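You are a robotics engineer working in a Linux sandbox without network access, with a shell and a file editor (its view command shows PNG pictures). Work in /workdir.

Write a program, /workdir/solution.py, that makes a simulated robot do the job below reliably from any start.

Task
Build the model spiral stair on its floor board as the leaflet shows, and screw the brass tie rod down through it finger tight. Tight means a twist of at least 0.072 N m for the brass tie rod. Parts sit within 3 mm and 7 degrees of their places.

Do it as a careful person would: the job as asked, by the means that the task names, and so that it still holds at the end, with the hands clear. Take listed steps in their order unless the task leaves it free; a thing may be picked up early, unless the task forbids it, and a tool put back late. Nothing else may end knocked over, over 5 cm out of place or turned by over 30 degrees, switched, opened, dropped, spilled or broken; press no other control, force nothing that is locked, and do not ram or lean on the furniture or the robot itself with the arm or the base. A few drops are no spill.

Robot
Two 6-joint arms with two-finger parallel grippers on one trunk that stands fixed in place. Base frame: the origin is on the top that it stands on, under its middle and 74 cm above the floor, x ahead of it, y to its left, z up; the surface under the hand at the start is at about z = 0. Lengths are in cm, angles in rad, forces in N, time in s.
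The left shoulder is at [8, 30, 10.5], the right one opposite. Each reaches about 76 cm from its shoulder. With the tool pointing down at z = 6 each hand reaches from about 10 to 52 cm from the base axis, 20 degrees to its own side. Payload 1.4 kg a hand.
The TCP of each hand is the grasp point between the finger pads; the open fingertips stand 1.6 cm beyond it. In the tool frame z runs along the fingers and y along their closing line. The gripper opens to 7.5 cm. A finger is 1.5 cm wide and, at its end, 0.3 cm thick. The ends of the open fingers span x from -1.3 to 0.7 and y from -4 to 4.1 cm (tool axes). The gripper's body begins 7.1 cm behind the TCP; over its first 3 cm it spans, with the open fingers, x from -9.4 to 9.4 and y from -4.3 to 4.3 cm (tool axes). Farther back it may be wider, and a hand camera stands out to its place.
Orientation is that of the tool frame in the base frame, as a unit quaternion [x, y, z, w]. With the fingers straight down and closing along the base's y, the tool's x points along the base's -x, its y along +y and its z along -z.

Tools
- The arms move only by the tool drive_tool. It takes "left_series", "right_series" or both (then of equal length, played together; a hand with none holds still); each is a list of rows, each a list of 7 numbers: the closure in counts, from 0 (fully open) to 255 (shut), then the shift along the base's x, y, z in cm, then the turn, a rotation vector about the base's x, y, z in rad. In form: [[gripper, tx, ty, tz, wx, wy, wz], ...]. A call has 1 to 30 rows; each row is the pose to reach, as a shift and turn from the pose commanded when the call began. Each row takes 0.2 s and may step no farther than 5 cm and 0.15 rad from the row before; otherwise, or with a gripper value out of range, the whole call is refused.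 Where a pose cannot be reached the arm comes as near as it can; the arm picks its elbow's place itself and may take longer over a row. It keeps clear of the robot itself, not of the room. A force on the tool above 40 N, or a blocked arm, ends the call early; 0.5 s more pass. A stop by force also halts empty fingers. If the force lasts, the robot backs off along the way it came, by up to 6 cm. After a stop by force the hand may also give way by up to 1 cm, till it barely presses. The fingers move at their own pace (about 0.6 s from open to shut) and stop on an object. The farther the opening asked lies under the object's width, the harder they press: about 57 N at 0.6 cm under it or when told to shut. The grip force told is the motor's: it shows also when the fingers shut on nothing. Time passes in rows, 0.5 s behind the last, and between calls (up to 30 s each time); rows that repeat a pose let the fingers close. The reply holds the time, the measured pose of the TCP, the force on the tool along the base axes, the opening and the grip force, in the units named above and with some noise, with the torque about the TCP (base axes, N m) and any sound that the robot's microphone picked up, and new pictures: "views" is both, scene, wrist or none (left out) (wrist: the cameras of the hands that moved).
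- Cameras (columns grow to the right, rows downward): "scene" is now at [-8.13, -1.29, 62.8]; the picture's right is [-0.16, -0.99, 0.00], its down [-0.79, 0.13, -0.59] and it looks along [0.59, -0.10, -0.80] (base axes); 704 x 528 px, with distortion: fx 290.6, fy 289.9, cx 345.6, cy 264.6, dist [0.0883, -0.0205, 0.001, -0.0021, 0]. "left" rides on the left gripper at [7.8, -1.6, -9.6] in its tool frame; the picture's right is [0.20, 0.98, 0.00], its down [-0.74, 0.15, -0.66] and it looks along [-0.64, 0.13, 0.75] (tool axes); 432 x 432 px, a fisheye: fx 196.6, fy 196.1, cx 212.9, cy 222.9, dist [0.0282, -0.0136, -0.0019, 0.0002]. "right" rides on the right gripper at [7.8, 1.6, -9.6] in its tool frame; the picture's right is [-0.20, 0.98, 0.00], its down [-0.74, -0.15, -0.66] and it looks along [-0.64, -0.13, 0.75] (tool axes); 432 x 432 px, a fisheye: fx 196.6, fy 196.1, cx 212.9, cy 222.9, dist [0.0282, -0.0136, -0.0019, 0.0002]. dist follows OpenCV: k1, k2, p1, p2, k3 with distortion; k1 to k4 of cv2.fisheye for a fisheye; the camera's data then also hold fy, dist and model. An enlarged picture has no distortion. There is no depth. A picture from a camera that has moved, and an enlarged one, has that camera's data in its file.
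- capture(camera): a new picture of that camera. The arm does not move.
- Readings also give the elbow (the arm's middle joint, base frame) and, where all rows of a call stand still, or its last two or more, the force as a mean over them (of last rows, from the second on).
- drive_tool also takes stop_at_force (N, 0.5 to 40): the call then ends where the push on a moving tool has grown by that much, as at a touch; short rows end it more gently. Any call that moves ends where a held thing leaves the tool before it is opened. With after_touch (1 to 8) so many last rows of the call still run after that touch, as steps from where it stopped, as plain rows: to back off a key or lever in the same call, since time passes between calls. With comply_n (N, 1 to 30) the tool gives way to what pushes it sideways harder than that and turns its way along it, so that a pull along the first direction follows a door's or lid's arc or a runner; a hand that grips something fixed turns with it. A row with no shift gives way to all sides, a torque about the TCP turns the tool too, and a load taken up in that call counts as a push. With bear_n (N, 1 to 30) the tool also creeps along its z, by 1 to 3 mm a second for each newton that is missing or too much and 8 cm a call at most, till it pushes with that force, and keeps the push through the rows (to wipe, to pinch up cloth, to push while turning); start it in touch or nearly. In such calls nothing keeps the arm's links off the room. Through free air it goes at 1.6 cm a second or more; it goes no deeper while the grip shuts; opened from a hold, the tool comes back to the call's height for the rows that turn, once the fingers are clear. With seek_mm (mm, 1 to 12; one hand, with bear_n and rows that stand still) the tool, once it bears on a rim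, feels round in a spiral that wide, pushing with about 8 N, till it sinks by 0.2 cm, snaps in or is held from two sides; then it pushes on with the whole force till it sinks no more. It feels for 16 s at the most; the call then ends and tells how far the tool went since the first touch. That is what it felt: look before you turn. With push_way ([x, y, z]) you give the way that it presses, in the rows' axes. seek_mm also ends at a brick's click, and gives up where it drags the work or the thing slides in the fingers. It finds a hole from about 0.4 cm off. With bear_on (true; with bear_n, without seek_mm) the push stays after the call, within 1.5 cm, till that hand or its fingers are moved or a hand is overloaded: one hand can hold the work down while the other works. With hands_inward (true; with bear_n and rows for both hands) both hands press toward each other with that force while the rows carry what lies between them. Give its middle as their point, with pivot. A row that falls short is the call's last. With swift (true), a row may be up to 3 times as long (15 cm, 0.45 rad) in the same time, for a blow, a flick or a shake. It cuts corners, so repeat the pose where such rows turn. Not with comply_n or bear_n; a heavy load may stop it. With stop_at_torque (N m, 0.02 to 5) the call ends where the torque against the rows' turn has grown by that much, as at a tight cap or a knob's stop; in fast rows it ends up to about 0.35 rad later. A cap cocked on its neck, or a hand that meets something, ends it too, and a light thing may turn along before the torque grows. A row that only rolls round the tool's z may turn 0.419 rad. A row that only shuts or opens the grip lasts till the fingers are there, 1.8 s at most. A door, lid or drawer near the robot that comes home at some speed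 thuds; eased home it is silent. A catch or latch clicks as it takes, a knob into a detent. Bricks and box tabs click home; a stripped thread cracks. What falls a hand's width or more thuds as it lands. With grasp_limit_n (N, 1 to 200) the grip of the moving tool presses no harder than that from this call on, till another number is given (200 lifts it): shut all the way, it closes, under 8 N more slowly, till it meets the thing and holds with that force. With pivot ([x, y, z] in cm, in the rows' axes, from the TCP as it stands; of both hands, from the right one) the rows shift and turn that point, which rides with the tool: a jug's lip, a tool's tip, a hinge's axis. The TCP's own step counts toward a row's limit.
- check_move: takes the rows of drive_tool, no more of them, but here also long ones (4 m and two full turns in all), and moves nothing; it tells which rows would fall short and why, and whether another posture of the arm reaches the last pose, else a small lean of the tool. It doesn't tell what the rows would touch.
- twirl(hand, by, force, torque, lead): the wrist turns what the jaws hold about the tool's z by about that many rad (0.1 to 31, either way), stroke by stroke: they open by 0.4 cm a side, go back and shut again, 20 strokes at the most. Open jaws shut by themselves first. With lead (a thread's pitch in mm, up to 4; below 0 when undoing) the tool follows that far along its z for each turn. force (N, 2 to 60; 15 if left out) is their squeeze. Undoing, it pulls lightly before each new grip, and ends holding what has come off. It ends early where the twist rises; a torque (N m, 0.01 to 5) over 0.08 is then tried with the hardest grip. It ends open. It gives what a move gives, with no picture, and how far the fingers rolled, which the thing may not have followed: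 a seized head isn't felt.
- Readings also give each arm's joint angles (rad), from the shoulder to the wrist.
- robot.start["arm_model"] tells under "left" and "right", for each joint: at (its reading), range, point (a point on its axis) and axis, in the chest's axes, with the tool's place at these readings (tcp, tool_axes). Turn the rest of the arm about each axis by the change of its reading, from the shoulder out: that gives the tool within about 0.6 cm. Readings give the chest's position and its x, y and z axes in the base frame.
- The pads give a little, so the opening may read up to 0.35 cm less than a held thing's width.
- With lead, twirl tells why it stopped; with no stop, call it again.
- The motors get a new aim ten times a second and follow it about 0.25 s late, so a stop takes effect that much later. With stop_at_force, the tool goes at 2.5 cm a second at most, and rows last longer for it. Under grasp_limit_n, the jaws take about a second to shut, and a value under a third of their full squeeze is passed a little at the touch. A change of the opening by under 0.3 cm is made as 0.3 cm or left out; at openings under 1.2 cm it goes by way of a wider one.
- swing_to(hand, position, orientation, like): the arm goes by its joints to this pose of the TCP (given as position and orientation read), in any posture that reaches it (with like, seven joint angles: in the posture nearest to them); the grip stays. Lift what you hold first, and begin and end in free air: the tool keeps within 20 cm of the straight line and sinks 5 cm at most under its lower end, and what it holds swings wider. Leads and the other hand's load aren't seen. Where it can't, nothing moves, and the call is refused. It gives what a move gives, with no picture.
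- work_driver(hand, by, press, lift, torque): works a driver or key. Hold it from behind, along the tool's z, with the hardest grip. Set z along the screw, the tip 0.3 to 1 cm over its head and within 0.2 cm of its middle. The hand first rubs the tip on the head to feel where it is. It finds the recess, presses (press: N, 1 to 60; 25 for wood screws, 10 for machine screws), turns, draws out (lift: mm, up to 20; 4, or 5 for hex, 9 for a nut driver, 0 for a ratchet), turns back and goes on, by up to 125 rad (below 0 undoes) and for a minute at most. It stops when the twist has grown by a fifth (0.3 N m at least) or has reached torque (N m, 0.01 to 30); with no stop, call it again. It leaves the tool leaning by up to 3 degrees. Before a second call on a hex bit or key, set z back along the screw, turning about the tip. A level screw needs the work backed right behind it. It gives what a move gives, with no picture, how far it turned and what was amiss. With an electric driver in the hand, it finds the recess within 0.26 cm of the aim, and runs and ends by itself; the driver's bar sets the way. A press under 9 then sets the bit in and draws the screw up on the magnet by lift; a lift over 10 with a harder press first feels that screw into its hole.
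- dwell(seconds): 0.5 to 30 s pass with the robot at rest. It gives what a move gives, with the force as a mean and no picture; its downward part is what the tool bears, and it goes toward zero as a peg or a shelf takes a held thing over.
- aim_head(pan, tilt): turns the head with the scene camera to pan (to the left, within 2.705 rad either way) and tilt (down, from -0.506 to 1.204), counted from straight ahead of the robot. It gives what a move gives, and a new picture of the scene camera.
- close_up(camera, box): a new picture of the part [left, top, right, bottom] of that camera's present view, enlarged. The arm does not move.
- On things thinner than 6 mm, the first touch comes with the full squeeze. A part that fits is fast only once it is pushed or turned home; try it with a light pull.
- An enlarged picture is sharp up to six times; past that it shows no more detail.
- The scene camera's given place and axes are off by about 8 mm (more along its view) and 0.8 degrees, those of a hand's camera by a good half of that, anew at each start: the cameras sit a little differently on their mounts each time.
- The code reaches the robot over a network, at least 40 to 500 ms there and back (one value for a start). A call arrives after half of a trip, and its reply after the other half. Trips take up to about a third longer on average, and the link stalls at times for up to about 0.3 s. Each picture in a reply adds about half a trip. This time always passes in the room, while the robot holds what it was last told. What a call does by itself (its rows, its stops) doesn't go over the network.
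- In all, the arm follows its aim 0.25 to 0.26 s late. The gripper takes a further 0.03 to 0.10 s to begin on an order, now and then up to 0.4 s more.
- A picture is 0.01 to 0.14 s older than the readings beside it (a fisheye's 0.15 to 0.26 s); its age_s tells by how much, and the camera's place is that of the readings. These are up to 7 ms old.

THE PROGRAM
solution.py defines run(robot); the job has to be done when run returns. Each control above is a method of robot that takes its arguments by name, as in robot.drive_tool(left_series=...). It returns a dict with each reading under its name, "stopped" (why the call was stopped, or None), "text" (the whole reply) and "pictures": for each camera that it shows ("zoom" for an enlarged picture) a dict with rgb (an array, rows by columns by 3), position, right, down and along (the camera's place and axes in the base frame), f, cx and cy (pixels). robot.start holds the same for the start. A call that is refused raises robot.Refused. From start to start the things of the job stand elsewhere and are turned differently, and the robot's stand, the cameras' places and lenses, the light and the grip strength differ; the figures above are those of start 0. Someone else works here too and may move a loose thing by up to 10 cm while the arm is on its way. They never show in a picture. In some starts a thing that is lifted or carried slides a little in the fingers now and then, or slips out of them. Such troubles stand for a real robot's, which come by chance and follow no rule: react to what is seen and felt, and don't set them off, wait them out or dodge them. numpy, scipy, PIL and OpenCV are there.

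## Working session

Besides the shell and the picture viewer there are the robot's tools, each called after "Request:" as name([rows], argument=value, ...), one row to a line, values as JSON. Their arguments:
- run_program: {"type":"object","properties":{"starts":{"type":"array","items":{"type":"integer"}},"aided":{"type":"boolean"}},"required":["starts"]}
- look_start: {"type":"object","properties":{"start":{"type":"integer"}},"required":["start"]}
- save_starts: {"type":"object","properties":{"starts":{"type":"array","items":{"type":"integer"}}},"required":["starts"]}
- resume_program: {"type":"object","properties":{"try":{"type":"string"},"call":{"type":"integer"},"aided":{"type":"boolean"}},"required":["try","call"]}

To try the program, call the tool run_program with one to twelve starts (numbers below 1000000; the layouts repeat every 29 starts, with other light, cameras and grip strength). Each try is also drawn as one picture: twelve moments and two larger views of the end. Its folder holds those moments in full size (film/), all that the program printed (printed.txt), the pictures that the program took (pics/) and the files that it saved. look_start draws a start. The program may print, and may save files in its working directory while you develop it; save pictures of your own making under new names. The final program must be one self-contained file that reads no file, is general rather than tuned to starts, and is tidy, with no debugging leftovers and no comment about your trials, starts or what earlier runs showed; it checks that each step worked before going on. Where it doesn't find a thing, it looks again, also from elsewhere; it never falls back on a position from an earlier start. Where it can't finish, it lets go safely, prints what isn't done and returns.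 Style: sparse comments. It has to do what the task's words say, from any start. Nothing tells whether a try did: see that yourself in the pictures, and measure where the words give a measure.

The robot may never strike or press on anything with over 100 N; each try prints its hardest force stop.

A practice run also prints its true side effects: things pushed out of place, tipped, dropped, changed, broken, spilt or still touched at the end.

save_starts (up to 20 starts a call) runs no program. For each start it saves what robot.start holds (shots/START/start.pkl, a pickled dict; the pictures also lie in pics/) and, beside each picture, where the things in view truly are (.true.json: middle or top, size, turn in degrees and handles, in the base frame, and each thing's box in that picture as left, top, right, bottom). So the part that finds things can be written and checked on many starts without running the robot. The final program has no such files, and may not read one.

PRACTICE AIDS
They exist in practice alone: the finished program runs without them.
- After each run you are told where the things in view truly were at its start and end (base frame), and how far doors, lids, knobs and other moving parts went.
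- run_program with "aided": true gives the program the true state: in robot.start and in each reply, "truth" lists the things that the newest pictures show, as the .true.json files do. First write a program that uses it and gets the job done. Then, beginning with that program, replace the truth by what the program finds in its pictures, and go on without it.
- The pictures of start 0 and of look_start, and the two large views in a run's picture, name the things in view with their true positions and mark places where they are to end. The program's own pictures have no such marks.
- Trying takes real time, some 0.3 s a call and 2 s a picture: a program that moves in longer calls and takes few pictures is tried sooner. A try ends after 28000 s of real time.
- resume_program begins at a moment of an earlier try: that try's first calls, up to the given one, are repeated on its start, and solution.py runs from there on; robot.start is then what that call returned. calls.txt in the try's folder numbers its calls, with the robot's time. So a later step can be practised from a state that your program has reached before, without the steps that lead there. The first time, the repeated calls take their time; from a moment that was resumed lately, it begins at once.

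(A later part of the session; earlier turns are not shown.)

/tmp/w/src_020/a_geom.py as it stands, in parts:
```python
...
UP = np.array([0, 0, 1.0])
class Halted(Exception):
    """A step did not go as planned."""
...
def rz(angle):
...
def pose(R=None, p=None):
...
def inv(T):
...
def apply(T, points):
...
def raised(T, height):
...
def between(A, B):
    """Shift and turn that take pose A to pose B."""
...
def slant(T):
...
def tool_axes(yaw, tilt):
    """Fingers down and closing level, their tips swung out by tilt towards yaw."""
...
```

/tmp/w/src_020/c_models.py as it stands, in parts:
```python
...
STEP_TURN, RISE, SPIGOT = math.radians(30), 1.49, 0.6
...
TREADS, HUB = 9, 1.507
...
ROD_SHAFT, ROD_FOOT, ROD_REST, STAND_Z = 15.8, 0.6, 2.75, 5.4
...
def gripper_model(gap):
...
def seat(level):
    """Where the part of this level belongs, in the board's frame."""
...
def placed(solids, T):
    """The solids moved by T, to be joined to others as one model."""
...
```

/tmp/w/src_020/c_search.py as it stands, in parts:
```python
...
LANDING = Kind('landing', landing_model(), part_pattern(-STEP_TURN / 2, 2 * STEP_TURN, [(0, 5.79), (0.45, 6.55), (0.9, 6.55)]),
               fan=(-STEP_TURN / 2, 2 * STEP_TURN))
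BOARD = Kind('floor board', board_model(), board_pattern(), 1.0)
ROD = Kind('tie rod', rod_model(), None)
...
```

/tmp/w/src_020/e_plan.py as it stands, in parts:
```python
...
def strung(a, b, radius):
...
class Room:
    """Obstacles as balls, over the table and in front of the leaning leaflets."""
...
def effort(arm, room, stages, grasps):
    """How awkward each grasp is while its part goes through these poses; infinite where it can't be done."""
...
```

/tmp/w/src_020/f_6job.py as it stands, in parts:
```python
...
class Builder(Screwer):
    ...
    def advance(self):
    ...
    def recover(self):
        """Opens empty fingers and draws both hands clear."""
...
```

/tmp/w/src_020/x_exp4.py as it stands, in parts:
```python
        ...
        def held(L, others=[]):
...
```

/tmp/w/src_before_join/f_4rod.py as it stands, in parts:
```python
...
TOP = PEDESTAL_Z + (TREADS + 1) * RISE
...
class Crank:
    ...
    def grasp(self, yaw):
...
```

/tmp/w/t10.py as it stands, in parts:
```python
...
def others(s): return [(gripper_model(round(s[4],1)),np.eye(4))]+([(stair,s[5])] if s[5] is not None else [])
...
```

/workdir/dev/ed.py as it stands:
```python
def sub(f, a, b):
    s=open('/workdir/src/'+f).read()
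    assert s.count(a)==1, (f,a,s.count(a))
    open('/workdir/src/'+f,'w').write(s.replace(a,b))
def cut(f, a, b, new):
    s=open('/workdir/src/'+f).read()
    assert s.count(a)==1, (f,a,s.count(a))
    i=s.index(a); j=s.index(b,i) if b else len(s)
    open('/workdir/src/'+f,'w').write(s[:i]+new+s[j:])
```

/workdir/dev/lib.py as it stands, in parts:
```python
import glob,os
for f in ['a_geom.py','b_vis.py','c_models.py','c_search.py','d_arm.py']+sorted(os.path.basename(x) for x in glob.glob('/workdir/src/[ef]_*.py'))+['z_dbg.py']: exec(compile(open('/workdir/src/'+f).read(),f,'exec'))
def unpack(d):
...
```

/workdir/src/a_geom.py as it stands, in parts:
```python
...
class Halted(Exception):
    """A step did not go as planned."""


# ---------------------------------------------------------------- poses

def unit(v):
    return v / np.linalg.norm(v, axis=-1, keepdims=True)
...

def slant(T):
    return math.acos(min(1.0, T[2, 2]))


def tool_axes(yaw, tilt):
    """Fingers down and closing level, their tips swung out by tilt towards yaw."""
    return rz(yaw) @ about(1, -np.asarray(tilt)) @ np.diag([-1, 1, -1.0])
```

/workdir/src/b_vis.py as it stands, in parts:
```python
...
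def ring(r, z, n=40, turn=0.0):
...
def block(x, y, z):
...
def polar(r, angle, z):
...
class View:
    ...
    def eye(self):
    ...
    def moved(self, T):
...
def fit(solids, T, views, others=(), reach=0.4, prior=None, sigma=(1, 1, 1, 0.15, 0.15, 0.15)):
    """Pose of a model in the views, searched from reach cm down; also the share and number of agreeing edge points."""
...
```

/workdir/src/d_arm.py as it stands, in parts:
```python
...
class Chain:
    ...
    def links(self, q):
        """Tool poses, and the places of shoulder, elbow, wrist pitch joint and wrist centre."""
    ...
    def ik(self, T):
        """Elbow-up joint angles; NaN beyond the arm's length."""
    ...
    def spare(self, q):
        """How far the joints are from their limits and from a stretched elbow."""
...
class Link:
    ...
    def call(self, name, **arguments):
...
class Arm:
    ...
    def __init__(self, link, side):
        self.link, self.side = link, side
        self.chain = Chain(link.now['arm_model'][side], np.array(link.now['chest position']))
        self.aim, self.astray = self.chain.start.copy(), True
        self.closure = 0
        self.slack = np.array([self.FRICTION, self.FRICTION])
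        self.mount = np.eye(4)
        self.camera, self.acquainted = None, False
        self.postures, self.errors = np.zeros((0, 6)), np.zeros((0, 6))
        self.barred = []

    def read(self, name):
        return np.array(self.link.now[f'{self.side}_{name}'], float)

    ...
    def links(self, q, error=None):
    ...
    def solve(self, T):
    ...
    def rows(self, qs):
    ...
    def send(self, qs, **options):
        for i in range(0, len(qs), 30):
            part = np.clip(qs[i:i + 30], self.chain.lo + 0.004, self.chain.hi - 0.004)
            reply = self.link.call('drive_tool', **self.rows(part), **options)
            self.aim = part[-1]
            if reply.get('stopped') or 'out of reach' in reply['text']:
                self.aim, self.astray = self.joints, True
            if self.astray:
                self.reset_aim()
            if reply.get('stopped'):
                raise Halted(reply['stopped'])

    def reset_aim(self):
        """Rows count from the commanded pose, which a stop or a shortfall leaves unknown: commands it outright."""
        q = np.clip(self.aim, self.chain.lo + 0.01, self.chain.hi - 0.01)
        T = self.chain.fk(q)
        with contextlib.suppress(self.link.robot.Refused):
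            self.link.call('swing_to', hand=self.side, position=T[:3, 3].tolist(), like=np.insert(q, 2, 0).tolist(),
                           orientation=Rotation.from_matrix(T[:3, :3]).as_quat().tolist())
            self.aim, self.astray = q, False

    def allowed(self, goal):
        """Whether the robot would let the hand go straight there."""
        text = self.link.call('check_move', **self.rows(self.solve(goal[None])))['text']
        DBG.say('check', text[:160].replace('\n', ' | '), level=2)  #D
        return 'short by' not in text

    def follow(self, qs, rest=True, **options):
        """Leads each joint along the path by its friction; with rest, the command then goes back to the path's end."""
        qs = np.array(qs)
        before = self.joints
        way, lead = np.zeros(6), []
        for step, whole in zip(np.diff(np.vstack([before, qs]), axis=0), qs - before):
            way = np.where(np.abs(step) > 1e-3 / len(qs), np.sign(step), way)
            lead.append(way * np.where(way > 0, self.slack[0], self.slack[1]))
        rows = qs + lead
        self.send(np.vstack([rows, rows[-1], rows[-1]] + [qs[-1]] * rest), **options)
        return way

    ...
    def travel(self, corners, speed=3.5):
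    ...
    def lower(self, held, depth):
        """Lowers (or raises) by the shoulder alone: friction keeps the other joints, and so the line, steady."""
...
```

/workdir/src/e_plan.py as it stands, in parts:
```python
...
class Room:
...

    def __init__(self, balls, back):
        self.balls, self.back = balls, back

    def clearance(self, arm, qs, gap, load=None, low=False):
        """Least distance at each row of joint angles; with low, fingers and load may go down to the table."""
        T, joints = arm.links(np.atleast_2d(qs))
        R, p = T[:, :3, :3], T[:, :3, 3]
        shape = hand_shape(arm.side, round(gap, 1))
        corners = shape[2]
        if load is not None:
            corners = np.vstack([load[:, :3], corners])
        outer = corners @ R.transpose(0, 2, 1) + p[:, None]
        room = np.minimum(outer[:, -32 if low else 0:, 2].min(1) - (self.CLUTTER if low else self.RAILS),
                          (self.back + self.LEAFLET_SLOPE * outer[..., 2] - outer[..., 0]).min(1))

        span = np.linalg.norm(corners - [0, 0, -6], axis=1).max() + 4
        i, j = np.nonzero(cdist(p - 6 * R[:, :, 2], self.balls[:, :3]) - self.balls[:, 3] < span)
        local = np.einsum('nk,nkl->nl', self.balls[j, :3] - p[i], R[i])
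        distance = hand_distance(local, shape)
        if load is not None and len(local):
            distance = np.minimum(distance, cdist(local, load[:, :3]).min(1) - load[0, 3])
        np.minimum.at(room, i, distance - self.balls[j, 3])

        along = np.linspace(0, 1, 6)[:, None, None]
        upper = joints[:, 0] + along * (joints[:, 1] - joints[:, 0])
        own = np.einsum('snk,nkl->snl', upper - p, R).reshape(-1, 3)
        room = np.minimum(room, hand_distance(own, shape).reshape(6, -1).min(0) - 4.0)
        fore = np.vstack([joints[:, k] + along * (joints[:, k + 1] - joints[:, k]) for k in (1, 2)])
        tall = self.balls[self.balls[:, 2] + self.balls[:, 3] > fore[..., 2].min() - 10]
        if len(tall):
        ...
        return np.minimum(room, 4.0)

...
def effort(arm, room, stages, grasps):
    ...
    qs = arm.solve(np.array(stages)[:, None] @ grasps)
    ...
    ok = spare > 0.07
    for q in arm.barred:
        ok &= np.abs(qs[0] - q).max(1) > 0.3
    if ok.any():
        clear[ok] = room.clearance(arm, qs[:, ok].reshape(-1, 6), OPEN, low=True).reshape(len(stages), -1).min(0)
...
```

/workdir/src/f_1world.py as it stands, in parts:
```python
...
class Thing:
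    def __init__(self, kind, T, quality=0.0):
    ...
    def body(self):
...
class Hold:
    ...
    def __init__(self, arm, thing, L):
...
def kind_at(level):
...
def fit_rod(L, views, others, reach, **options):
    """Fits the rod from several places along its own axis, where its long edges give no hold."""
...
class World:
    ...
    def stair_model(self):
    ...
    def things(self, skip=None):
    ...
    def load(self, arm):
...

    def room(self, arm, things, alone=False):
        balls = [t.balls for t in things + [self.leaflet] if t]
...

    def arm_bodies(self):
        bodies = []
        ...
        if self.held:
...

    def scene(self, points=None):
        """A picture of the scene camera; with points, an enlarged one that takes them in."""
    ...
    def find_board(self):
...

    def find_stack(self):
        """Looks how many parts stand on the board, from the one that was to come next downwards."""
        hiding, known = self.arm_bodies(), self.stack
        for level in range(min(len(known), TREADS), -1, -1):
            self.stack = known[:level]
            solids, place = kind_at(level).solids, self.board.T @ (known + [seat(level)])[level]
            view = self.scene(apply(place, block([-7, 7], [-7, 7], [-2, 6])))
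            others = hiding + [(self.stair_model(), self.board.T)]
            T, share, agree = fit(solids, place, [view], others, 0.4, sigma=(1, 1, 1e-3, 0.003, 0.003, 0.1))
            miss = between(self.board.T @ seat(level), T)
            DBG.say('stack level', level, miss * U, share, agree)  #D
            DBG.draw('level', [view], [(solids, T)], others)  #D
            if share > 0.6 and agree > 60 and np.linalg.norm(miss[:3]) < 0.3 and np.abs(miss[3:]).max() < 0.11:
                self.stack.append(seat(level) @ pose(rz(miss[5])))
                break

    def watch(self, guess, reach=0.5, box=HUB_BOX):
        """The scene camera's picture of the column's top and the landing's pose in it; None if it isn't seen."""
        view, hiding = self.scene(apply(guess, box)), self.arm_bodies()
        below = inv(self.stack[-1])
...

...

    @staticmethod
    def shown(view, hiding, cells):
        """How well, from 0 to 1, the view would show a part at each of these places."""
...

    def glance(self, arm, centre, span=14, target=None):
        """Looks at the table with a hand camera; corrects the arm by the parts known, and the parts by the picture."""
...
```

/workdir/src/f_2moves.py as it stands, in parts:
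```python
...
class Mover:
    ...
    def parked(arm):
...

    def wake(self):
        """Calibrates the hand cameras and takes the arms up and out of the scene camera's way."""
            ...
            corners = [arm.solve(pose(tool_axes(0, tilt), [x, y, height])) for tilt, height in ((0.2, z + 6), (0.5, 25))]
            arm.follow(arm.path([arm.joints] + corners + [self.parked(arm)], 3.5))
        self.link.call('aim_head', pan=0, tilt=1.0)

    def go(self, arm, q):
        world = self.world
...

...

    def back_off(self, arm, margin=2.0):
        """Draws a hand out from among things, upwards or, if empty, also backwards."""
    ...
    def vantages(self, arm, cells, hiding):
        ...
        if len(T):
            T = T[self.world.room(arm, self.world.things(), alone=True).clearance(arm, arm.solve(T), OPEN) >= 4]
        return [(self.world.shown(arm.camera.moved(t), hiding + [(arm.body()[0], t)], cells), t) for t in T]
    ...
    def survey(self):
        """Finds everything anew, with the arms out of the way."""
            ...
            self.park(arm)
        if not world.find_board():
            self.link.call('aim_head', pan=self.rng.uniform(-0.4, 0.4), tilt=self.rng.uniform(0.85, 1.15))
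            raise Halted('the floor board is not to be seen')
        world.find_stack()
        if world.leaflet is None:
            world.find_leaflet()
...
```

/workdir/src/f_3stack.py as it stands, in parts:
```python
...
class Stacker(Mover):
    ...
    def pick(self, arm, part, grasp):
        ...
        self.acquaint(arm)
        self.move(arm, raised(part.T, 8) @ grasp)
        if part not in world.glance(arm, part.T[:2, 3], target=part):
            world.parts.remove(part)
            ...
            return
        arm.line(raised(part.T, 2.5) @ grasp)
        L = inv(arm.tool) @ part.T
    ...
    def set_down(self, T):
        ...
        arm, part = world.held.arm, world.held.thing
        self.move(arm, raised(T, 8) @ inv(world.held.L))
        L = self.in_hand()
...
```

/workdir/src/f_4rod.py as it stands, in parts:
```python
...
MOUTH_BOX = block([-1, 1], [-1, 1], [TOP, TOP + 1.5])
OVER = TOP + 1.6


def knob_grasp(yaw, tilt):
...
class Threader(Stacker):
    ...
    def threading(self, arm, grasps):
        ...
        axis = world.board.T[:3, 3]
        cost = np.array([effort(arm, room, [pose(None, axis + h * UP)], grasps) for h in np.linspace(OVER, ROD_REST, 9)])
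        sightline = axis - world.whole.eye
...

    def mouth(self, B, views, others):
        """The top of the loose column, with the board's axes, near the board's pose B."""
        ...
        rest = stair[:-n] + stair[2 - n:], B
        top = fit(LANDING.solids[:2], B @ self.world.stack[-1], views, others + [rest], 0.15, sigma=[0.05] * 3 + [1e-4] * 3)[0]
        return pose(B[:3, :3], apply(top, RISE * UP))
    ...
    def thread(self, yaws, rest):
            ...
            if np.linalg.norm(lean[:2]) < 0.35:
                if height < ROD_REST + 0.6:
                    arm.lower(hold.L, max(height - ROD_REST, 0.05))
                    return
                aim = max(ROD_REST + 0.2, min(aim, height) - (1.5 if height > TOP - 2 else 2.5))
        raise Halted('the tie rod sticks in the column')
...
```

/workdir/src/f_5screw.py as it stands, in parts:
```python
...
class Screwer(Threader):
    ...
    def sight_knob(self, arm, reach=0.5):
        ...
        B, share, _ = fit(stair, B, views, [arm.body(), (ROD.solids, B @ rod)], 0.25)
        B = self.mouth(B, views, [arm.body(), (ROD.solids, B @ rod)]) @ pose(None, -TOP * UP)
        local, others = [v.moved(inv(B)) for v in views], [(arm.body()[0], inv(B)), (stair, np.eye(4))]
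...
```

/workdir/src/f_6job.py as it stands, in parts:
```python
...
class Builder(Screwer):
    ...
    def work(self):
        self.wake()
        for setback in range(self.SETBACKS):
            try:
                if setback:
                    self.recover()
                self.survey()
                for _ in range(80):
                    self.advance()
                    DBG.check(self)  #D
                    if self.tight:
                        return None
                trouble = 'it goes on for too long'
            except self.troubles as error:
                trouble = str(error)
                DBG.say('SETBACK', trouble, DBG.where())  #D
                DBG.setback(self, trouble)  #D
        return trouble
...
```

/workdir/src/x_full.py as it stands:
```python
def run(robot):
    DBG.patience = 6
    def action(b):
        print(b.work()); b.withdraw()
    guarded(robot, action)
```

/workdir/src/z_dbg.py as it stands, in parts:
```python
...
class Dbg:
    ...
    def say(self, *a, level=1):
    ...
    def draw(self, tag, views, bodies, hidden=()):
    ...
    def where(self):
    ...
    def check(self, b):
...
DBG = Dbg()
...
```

```bash
cd /workdir; cp -r src /tmp/w/src_021; cat > /tmp/w/e1.py <<'E'
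exec(open('/workdir/dev/ed.py').read())
sub('a_geom.py','''    """A step did not go as planned."""
''','''    """A step did not go as planned."""


class Barred(Halted):
    """A move can't be made; nothing has moved, and it is to be planned anew."""
''')
cut('a_geom.py','def slant(T)','def tool_axes','')
cut('d_arm.py','            self.aim = part[-1]\n','    def reset_aim','''            self.aim = part[-1]
            trouble = reply.get('stopped') or 'out of reach' in reply['text'] and 'the arm fell short'
            if trouble:
                self.aim, self.astray = self.joints, True
            if self.astray:
                self.reset_aim()
            if trouble:
                raise Halted(trouble)

''')
cut('d_arm.py','    def allowed','    def follow','''    def check(self, corners):
        """Asks whether the robot would let the arm pass through these postures; if not, plans keep away from the last."""
        corners = [self.aim] + list(corners)
        qs = np.vstack([np.linspace(a, b, 1 + min(5, 30 // len(corners)))[1:] for a, b in zip(corners, corners[1:])])
        text = self.link.call('check_move', **self.rows(qs))['text']
        if 'would meet' in text:
            DBG.say('check', text[:160].replace('\\n', ' | '))  #D
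            self.barred.append(corners[-1])
            raise Barred('the robot is in its own way')

''')
sub('d_arm.py','''        self.barred = []
''','''        self.barred = []
        out = np.sign(self.chain.base[1]) * 0.95
        self.parked = self.chain.ik(pose(tool_axes(out, 0.45), self.chain.base + polar(29, out, 25)))
''')
sub('e_plan.py','''    for q in arm.barred:
        ok &= np.abs(qs[0] - q).max(1) > 0.3
''','''    for q in arm.barred:
        ok &= np.abs(qs - q).max(2).min(0) > 0.12
''')
sub('e_plan.py','''    def __init__(self, balls, back):
        self.balls, self.back = balls, back
''','''    def __init__(self, balls, back, bases):
        self.balls, self.back, self.bases = balls, back, bases
''')
sub('e_plan.py','''        along = np.linspace(0, 1, 6)[:, None, None]
''','''        # The robot keeps its hand cameras wide of the arms' bases.
        lens = np.linspace([9.8, 2, -11.1], [10.5, 2, -5], 3) * [1, -np.sign(arm.chain.base[1]), 1] @ R.transpose(0, 2, 1) + p[:, None]
        lens[..., 2] = np.maximum(lens[..., 2] - 8.6, 0)
        room = np.minimum(room, (np.linalg.norm(lens[:, None] - self.bases[:, None], axis=3) - [7.4, 5.9, 4.4]).min((1, 2)))

        along = np.linspace(0, 1, 6)[:, None, None]
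''')
cut('f_1world.py','    def room(self','    def arm_bodies','''    def room(self, arm, things):
        """What this arm has to keep clear of, with the other one parked."""
        balls = [t.balls for t in things + [self.leaflet] if t]
        balls += [strung([0, 0, 3], [0, 0, 55], 3.3), np.c_[ring(3, 1.5, 10), np.full(10, 2)]]
        bases = np.array([a.chain.base for a in self.arms])
        for base in bases:
            balls.append(strung(base + UP, base + 10.8 * UP, 5.2))
            balls += [strung(base + [x, -8.3, z], base + [x, 8.3, z], r) for x, z, r in ((-2, 0, 1.9), (2, 0, 1.9), (0, 2.7, 2.9))]
        other = self.arms[arm is self.arms[0]]
        T, joints = other.chain.links(other.parked)
        line = np.vstack([joints, apply(T, [[-4.4, 0, -7], [0, 0, -1]])])
        balls += [strung(a, b, 6.0) for a, b in zip(line, line[1:])] + [strung(*apply(T, [[0, 0, -12], [8, 0, -10]]), 3)]
        self.back = max([self.back] + [max(t.balls[:, 0].max() + 0.8, t.T[0, 3] + 5) for t in self.things()])
        return Room(np.vstack(balls), self.back, bases)

''')
cut('f_2moves.py','    @staticmethod\n    def parked','    def wake','')
sub('f_2moves.py','corners + [self.parked(arm)]','corners + [arm.parked]')
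cut('f_2moves.py','    def go(self','    def back_off','''    def go(self, arm, goals):
        """Takes a free way to the first of these postures, if the robot would also go on to the others."""
        world, route = self.world, None
        if arm.chain.spare(goals).min() > 0:
            route = world.room(arm, world.things()).route(arm, goals[0], arm.gap, world.load(arm))
        if route is None:
            arm.barred.append(np.nan_to_num(goals[-1]))
            raise Barred('there is no free way')
        DBG.say('route', arm.side, len(route), arm.links(route)[0][:, :3, 3].round(0).tolist())  #D
        arm.check(np.vstack([route, goals[1:]]))
        arm.travel(route)

    def park(self, arm):
        if np.abs(arm.joints - arm.parked).max() > 0.1:
            self.go(arm, arm.parked[None])

    def move(self, arm, *goals):
        for other in self.arms:
            if other is not arm:
                self.park(other)
        self.go(arm, arm.solve(np.array(goals)))

''')
import re
for f in ('f_2moves.py','f_3stack.py','f_4rod.py'):
    s=open('/workdir/src/'+f).read().replace(', alone=True',''); open('/workdir/src/'+f,'w').write(s)
cut('f_3stack.py','        self.move(arm, raised(part.T, 8) @ grasp)\n','        arm.line(raised(part.T, 2.5)','''        self.move(arm, raised(part.T, 8) @ grasp, part.T @ grasp)
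        if part not in world.glance(arm, part.T[:2, 3], target=part):
            world.parts.remove(part)
            raise Halted(f'a {kind.name} is gone')
        if part.kind is not kind or np.linalg.norm(between(planned, part.T) * [1, 1, 1, 8, 8, 8]) > 2:
            return
        if np.isinf(effort(arm, world.room(arm, world.things(part)), [raised(part.T, h) for h in (0, 3, 8)], grasp[None])[0]):
            return
        arm.check(arm.solve(raised(part.T, -0.2)[None] @ grasp))
''')
sub('f_3stack.py','self.move(arm, raised(T, 8) @ inv(world.held.L))','self.move(arm, raised(T, 8) @ inv(world.held.L), T @ inv(world.held.L))')
sub('f_4rod.py','''                if height < ROD_REST + 0.6:
                    arm.lower(hold.L, max(height - ROD_REST, 0.05))
                    return
                aim = max(ROD_REST + 0.2, min(aim''','''                if height < LET_GO + 0.4:
                    return
                aim = max(LET_GO, min(aim''')
sub('f_4rod.py','OVER = TOP + 1.6\n','''OVER = TOP + 1.6
LET_GO = ROD_REST + 0.9  # any lower, the fingertips would touch the loose column
''')
sub('f_4rod.py','np.linspace(OVER, ROD_REST, 9)','np.linspace(OVER, LET_GO - 0.4, 9)')
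sub('f_6job.py','''                for _ in range(80):
                    self.advance()
''','''                for _ in range(60):
                    self.advance()
''')
E
python3 /tmp/w/e1.py && grep -n "parked(" src/*.py | grep -v x_
```

```text
(no output)
```

```bash
cd /workdir; cat > /tmp/w/e2.py <<'E'
exec(open('/workdir/dev/ed.py').read())
cut('f_1world.py','    def find_stack(self)','    def watch(','''    def find_stack(self):
        """Looks which part is the topmost: the one that was to come next, the last one or the one before."""
        hiding, known = self.arm_bodies(), self.stack
        for level in range(min(len(known), TREADS), max(len(known) - 3, -1), -1):
            self.stack = known[:level]
            solids, place = kind_at(level).solids, self.board.T @ (known + [seat(level)])[level]
            view = self.scene(apply(place, block([-7, 7], [-7, 7], [-2, 6])))
            others = hiding + [(self.stair_model(), self.board.T)]
            T, share, agree = fit(solids, place, [view], others, 0.4, sigma=(1, 1, 1e-3, 0.003, 0.003, 0.1))
            miss = between(self.board.T @ seat(level), T)
            DBG.say('stack level', level, miss * U, share, agree)  #D
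            DBG.draw('level', [view], [(solids, T)], others)  #D
            if share > 0.6 and agree > 60 and np.linalg.norm(miss[:3]) < 0.3 and np.abs(miss[3:]).max() < 0.12:
                self.stack = [seat(k) @ pose(rz(miss[5] * (k + 1) / (level + 1))) for k in range(level + 1)]
                return True
        self.stack = known if len(known) > 1 else []
        return not self.stack

''')
sub('f_2moves.py','''        if not world.find_board():
            self.link.call('aim_head', pan=self.rng.uniform(-0.4, 0.4), tilt=self.rng.uniform(0.85, 1.15))
            raise Halted('the floor board is not to be seen')
        world.find_stack()
''','''        if not (world.find_board() and world.find_stack()):
            self.link.call('aim_head', pan=self.rng.uniform(-0.4, 0.4), tilt=self.rng.uniform(0.85, 1.15))
            raise Halted('the stair is not to be seen as it should stand')
''')
sub('f_6job.py','''        self.wake()
        for setback in range(self.SETBACKS):
            try:
                if setback:
                    self.recover()
                self.survey()
                for _ in range(60):
                    self.advance()
''','''        for setback in range(self.SETBACKS):
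            try:
                if setback:
                    self.recover()
                else:
                    self.wake()
                self.survey()
                for _ in range(60):
                    try:
                        self.advance()
                    except Barred:
                        DBG.say('BARRED', DBG.where())  #D
                        if self.world.held:
                            self.world.held.failures += 1
''')
sub('f_4rod.py','others + [rest], 0.15, sigma=[0.05] * 3','others + [rest], reach, sigma=[0.05] * 3')
sub('f_4rod.py','def mouth(self, B, views, others):','def mouth(self, B, views, others, reach=0.15):')
E
python3 /tmp/w/e2.py; cat > dev/an25.py <<'E'
exec(open('/workdir/dev/lib.py').read())
import time
DBG.quiet=True
for run in ('021_start6','019_start3','021_start10','020_start2'):
    log,data=load(run)
    stack=[seat(k) for k in range(10)]
    stair=BOARD.solids+[s for k,T in enumerate(stack) for s in placed(kind_at(k).solids,T)]
    n=len(LANDING.solids)
    for tag,c,views,i in [d for d in data if d[0]=='knob'][-7:]:
        B,L=i['B'],i['L']; body=(gripper_model(round(i['gap'],1)),np.eye(4)); rod=inv(B)@L; rod=pose(None,[0,0,TOP-ROD_SHAFT+0.03])
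        out=[]
        for reach,sg in ((0.15,0.05),(0.3,0.1)):
            rest=stair[:-n]+stair[2-n:],B
            top=fit(LANDING.solids[:2],B@stack[-1],views,[body,(ROD.solids,B@rod),rest],reach,sigma=[sg]*3+[1e-4]*3)[0]
            B2=pose(B[:3,:3],apply(top,RISE*UP))@pose(None,-TOP*UP)
            local,others=[v.moved(inv(B2)) for v in views],[(body[0],inv(B2)),(stair,np.eye(4))]
            r,own,_=fit_rod(rod,local,others,0.3,sigma=(0.02,0.02,1,1e-4,1e-4,1e-4))
            out+= [(inv(B)@B2)[:3,3],round(own,2),round(r[2,3]+ROD_SHAFT-TOP,2)]
        r,own,_=fit_rod(rod,[v.moved(inv(B)) for v in views],[(body[0],inv(B)),(stair,np.eye(4))],0.3,sigma=(0.1,0.1,1,1e-4,1e-4,1e-4))
        print(run,c,*out,'| free',r[:3,3]+[0,0,ROD_SHAFT-TOP],round(own,2))
E
python3 dev/an25.py
```

```text
021_start6 667 [ 0. -0.  0.] 0.83 0.05 [ 0.01 -0.    0.  ] 0.84 0.05 | free [-0.01 -0.05  0.05] 0.84
021_start6 670 [ 0.01 -0.02 -0.  ] 0.74 0.05 [ 0.01 -0.04 -0.02] 0.77 0.05 | free [-0.04  0.08  0.1 ] 0.89
021_start6 673 [ 0. -0.  0.] 0.69 0.04 [ 0. -0. -0.] 0.67 0.04 | free [-0.01 -0.06  0.03] 0.68
021_start6 676 [ 0.01 -0.   -0.01] 0.6 0.03 [ 0.03 -0.   -0.02] 0.67 0.03 | free [ 0.   -0.05  0.04] 0.7
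021_start6 679 [ 0.02  0.01 -0.01] 0.75 0.01 [ 0.06  0.03 -0.03] 0.81 0.01 | free [ 0.03 -0.03  0.01] 0.77
021_start6 681 [ 0.02  0.01 -0.  ] 0.74 0.01 [ 0.04  0.02 -0.02] 0.76 0.01 | free [ 0.02 -0.04  0.01] 0.77
021_start6 689 [ 0.01  0.01 -0.01] 0.77 0.02 [ 0.05  0.03 -0.03] 0.75 0.02 | free [ 0.05 -0.03 -0.  ] 0.76
019_start3 743 [-0.01  0.01 -0.01] 0.81 0.08 [-0.01  0.02 -0.02] 0.78 0.08 | free [-0.07 -0.12  0.14] 0.87
019_start3 749 [-0.01  0.01 -0.01] 0.77 0.07 [-0.01  0.01 -0.01] 0.74 0.07 | free [-0.08 -0.12  0.12] 0.86
019_start3 755 [-0.02  0.01 -0.01] 0.75 0.05 [-0.02  0.01 -0.01] 0.74 0.05 | free [-0.07  0.    0.06] 0.87
019_start3 761 [-0.02  0.01 -0.  ] 0.76 0.03 [-0.02  0.01 -0.01] 0.78 0.03 | free [-0.07 -0.01  0.05] 0.82
019_start3 767 [-0.05  0.   -0.  ] 0.65 0.01 [-0.05 -0.    0.  ] 0.67 0.01 | free [-0.11 -0.02  0.04] 0.87
019_start3 773 [-0.01  0.02  0.02] 0.83 0.1 [-0.01  0.03  0.09] 0.86 0.02 | free [-0.06 -0.06  0.16] 0.79
019_start3 780 [-0.01  0.01  0.01] 0.86 0.13 [-0.01  0.02  0.1 ] 0.89 0.03 | free [-0.05 -0.    0.14] 0.83
021_start10 599 [-0.    0.01 -0.  ] 0.76 0.1 [-0.    0.01 -0.01] 0.8 0.11 | free [0.03 0.02 0.1 ] 0.84
021_start10 607 [-0.    0.01 -0.  ] 0.67 0.08 [-0.    0.02 -0.01] 0.69 0.08 | free [0.03 0.03 0.08] 0.8
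021_start10 613 [-0.    0.01 -0.01] 0.72 0.07 [-0.    0.02 -0.01] 0.77 0.07 | free [0.04 0.   0.08] 0.84
021_start10 619 [-0.    0.01 -0.01] 0.68 0.05 [-0.    0.01 -0.01] 0.69 0.05 | free [0.04 0.03 0.06] 0.75
021_start10 626 [-0.    0.01 -0.01] 0.64 0.04 [-0.    0.02 -0.01] 0.66 0.04 | free [0.04 0.03 0.04] 0.69
021_start10 632 [ 0. -0. -0.] 0.72 0.03 [ 0. -0. -0.] 0.72 0.03 | free [0.04 0.02 0.03] 0.8
021_start10 640 [-0.    0.01 -0.  ] 0.76 0.03 [-0.    0.01 -0.01] 0.76 0.03 | free [0.03 0.03 0.01] 0.81
020_start2 622 [-0.03 -0.    0.01] 0.79 0.21 [-0.04  0.    0.09] 0.73 0.13 | free [ 0.02 -0.16  0.25] 0.85
020_start2 632 [-0.03  0.01  0.  ] 0.7 0.19 [-0.03  0.02  0.08] 0.66 0.13 | free [ 0.02 -0.12  0.21] 0.84
020_start2 638 [-0.03  0.    0.  ] 0.74 0.19 [-0.03  0.    0.08] 0.72 0.1 | free [ 0.03 -0.1   0.19] 0.79
020_start2 644 [-0.03  0.   -0.  ] 0.65 0.18 [-0.03  0.02  0.08] 0.59 0.1 | free [ 0.03 -0.13  0.17] 0.8
020_start2 650 [-0.03  0.   -0.  ] 0.75 0.14 [-0.03  0.01  0.08] 0.7 0.08 | free [ 0.02 -0.08  0.14] 0.76
020_start2 656 [-0.09 -0.    0.01] 0.69 0.11 [-0.09 -0.01  0.02] 0.67 0.1 | free [-0.04 -0.13  0.13] 0.8
020_start2 663 [-0.09  0.    0.01] 0.76 0.13 [-0.09  0.01  0.01] 0.75 0.12 | free [-0.04 -0.1   0.13] 0.8
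```

```bash
cd /workdir; cat > /tmp/w/e3.py <<'E'
exec(open('/workdir/dev/ed.py').read())
sub('f_4rod.py','reach, sigma=[0.05] * 3','reach, sigma=[reach / 3] * 3')
sub('f_5screw.py','(ROD.solids, B @ rod)]) @ pose(None, -TOP * UP)','(ROD.solids, B @ rod)], 0.3) @ pose(None, -TOP * UP)')
E
python3 /tmp/w/e3.py; sed -i "s/for run in .*/for run in ('021_start6',):/; s/\[-7:\]/[-11:-7]/" dev/an25.py; python3 dev/an25.py; ./build.sh x_full.py; python3 dev/undef.py solution.py | grep -v "unused local"
```

```text
021_start6 638 [ 0.02  0.02 -0.02] 0.77 0.02 [ 0.06  0.04 -0.05] 0.67 0.01 | free [-0.05 -0.07  0.06] 0.82
021_start6 644 [-0.04  0.06 -0.01] 0.68 -0.01 [-0.05  0.07 -0.05] 0.74 0.02 | free [-0.09  0.01  0.01] 0.78
021_start6 654 [-0.02  0.04  0.  ] 0.68 -0.08 [-0.06  0.13 -0.07] 0.68 0.02 | free [ 0.01  0.08 -0.1 ] 0.69
021_start6 664 [ 0.  0. -0.] 0.78 0.04 [ 0.01 -0.   -0.01] 0.75 0.04 | free [-0.06 -0.02  0.08] 0.78
unused globals ['Grasps', 'Resumed', 'load_state', 'os', 'run']
unused methods []
```

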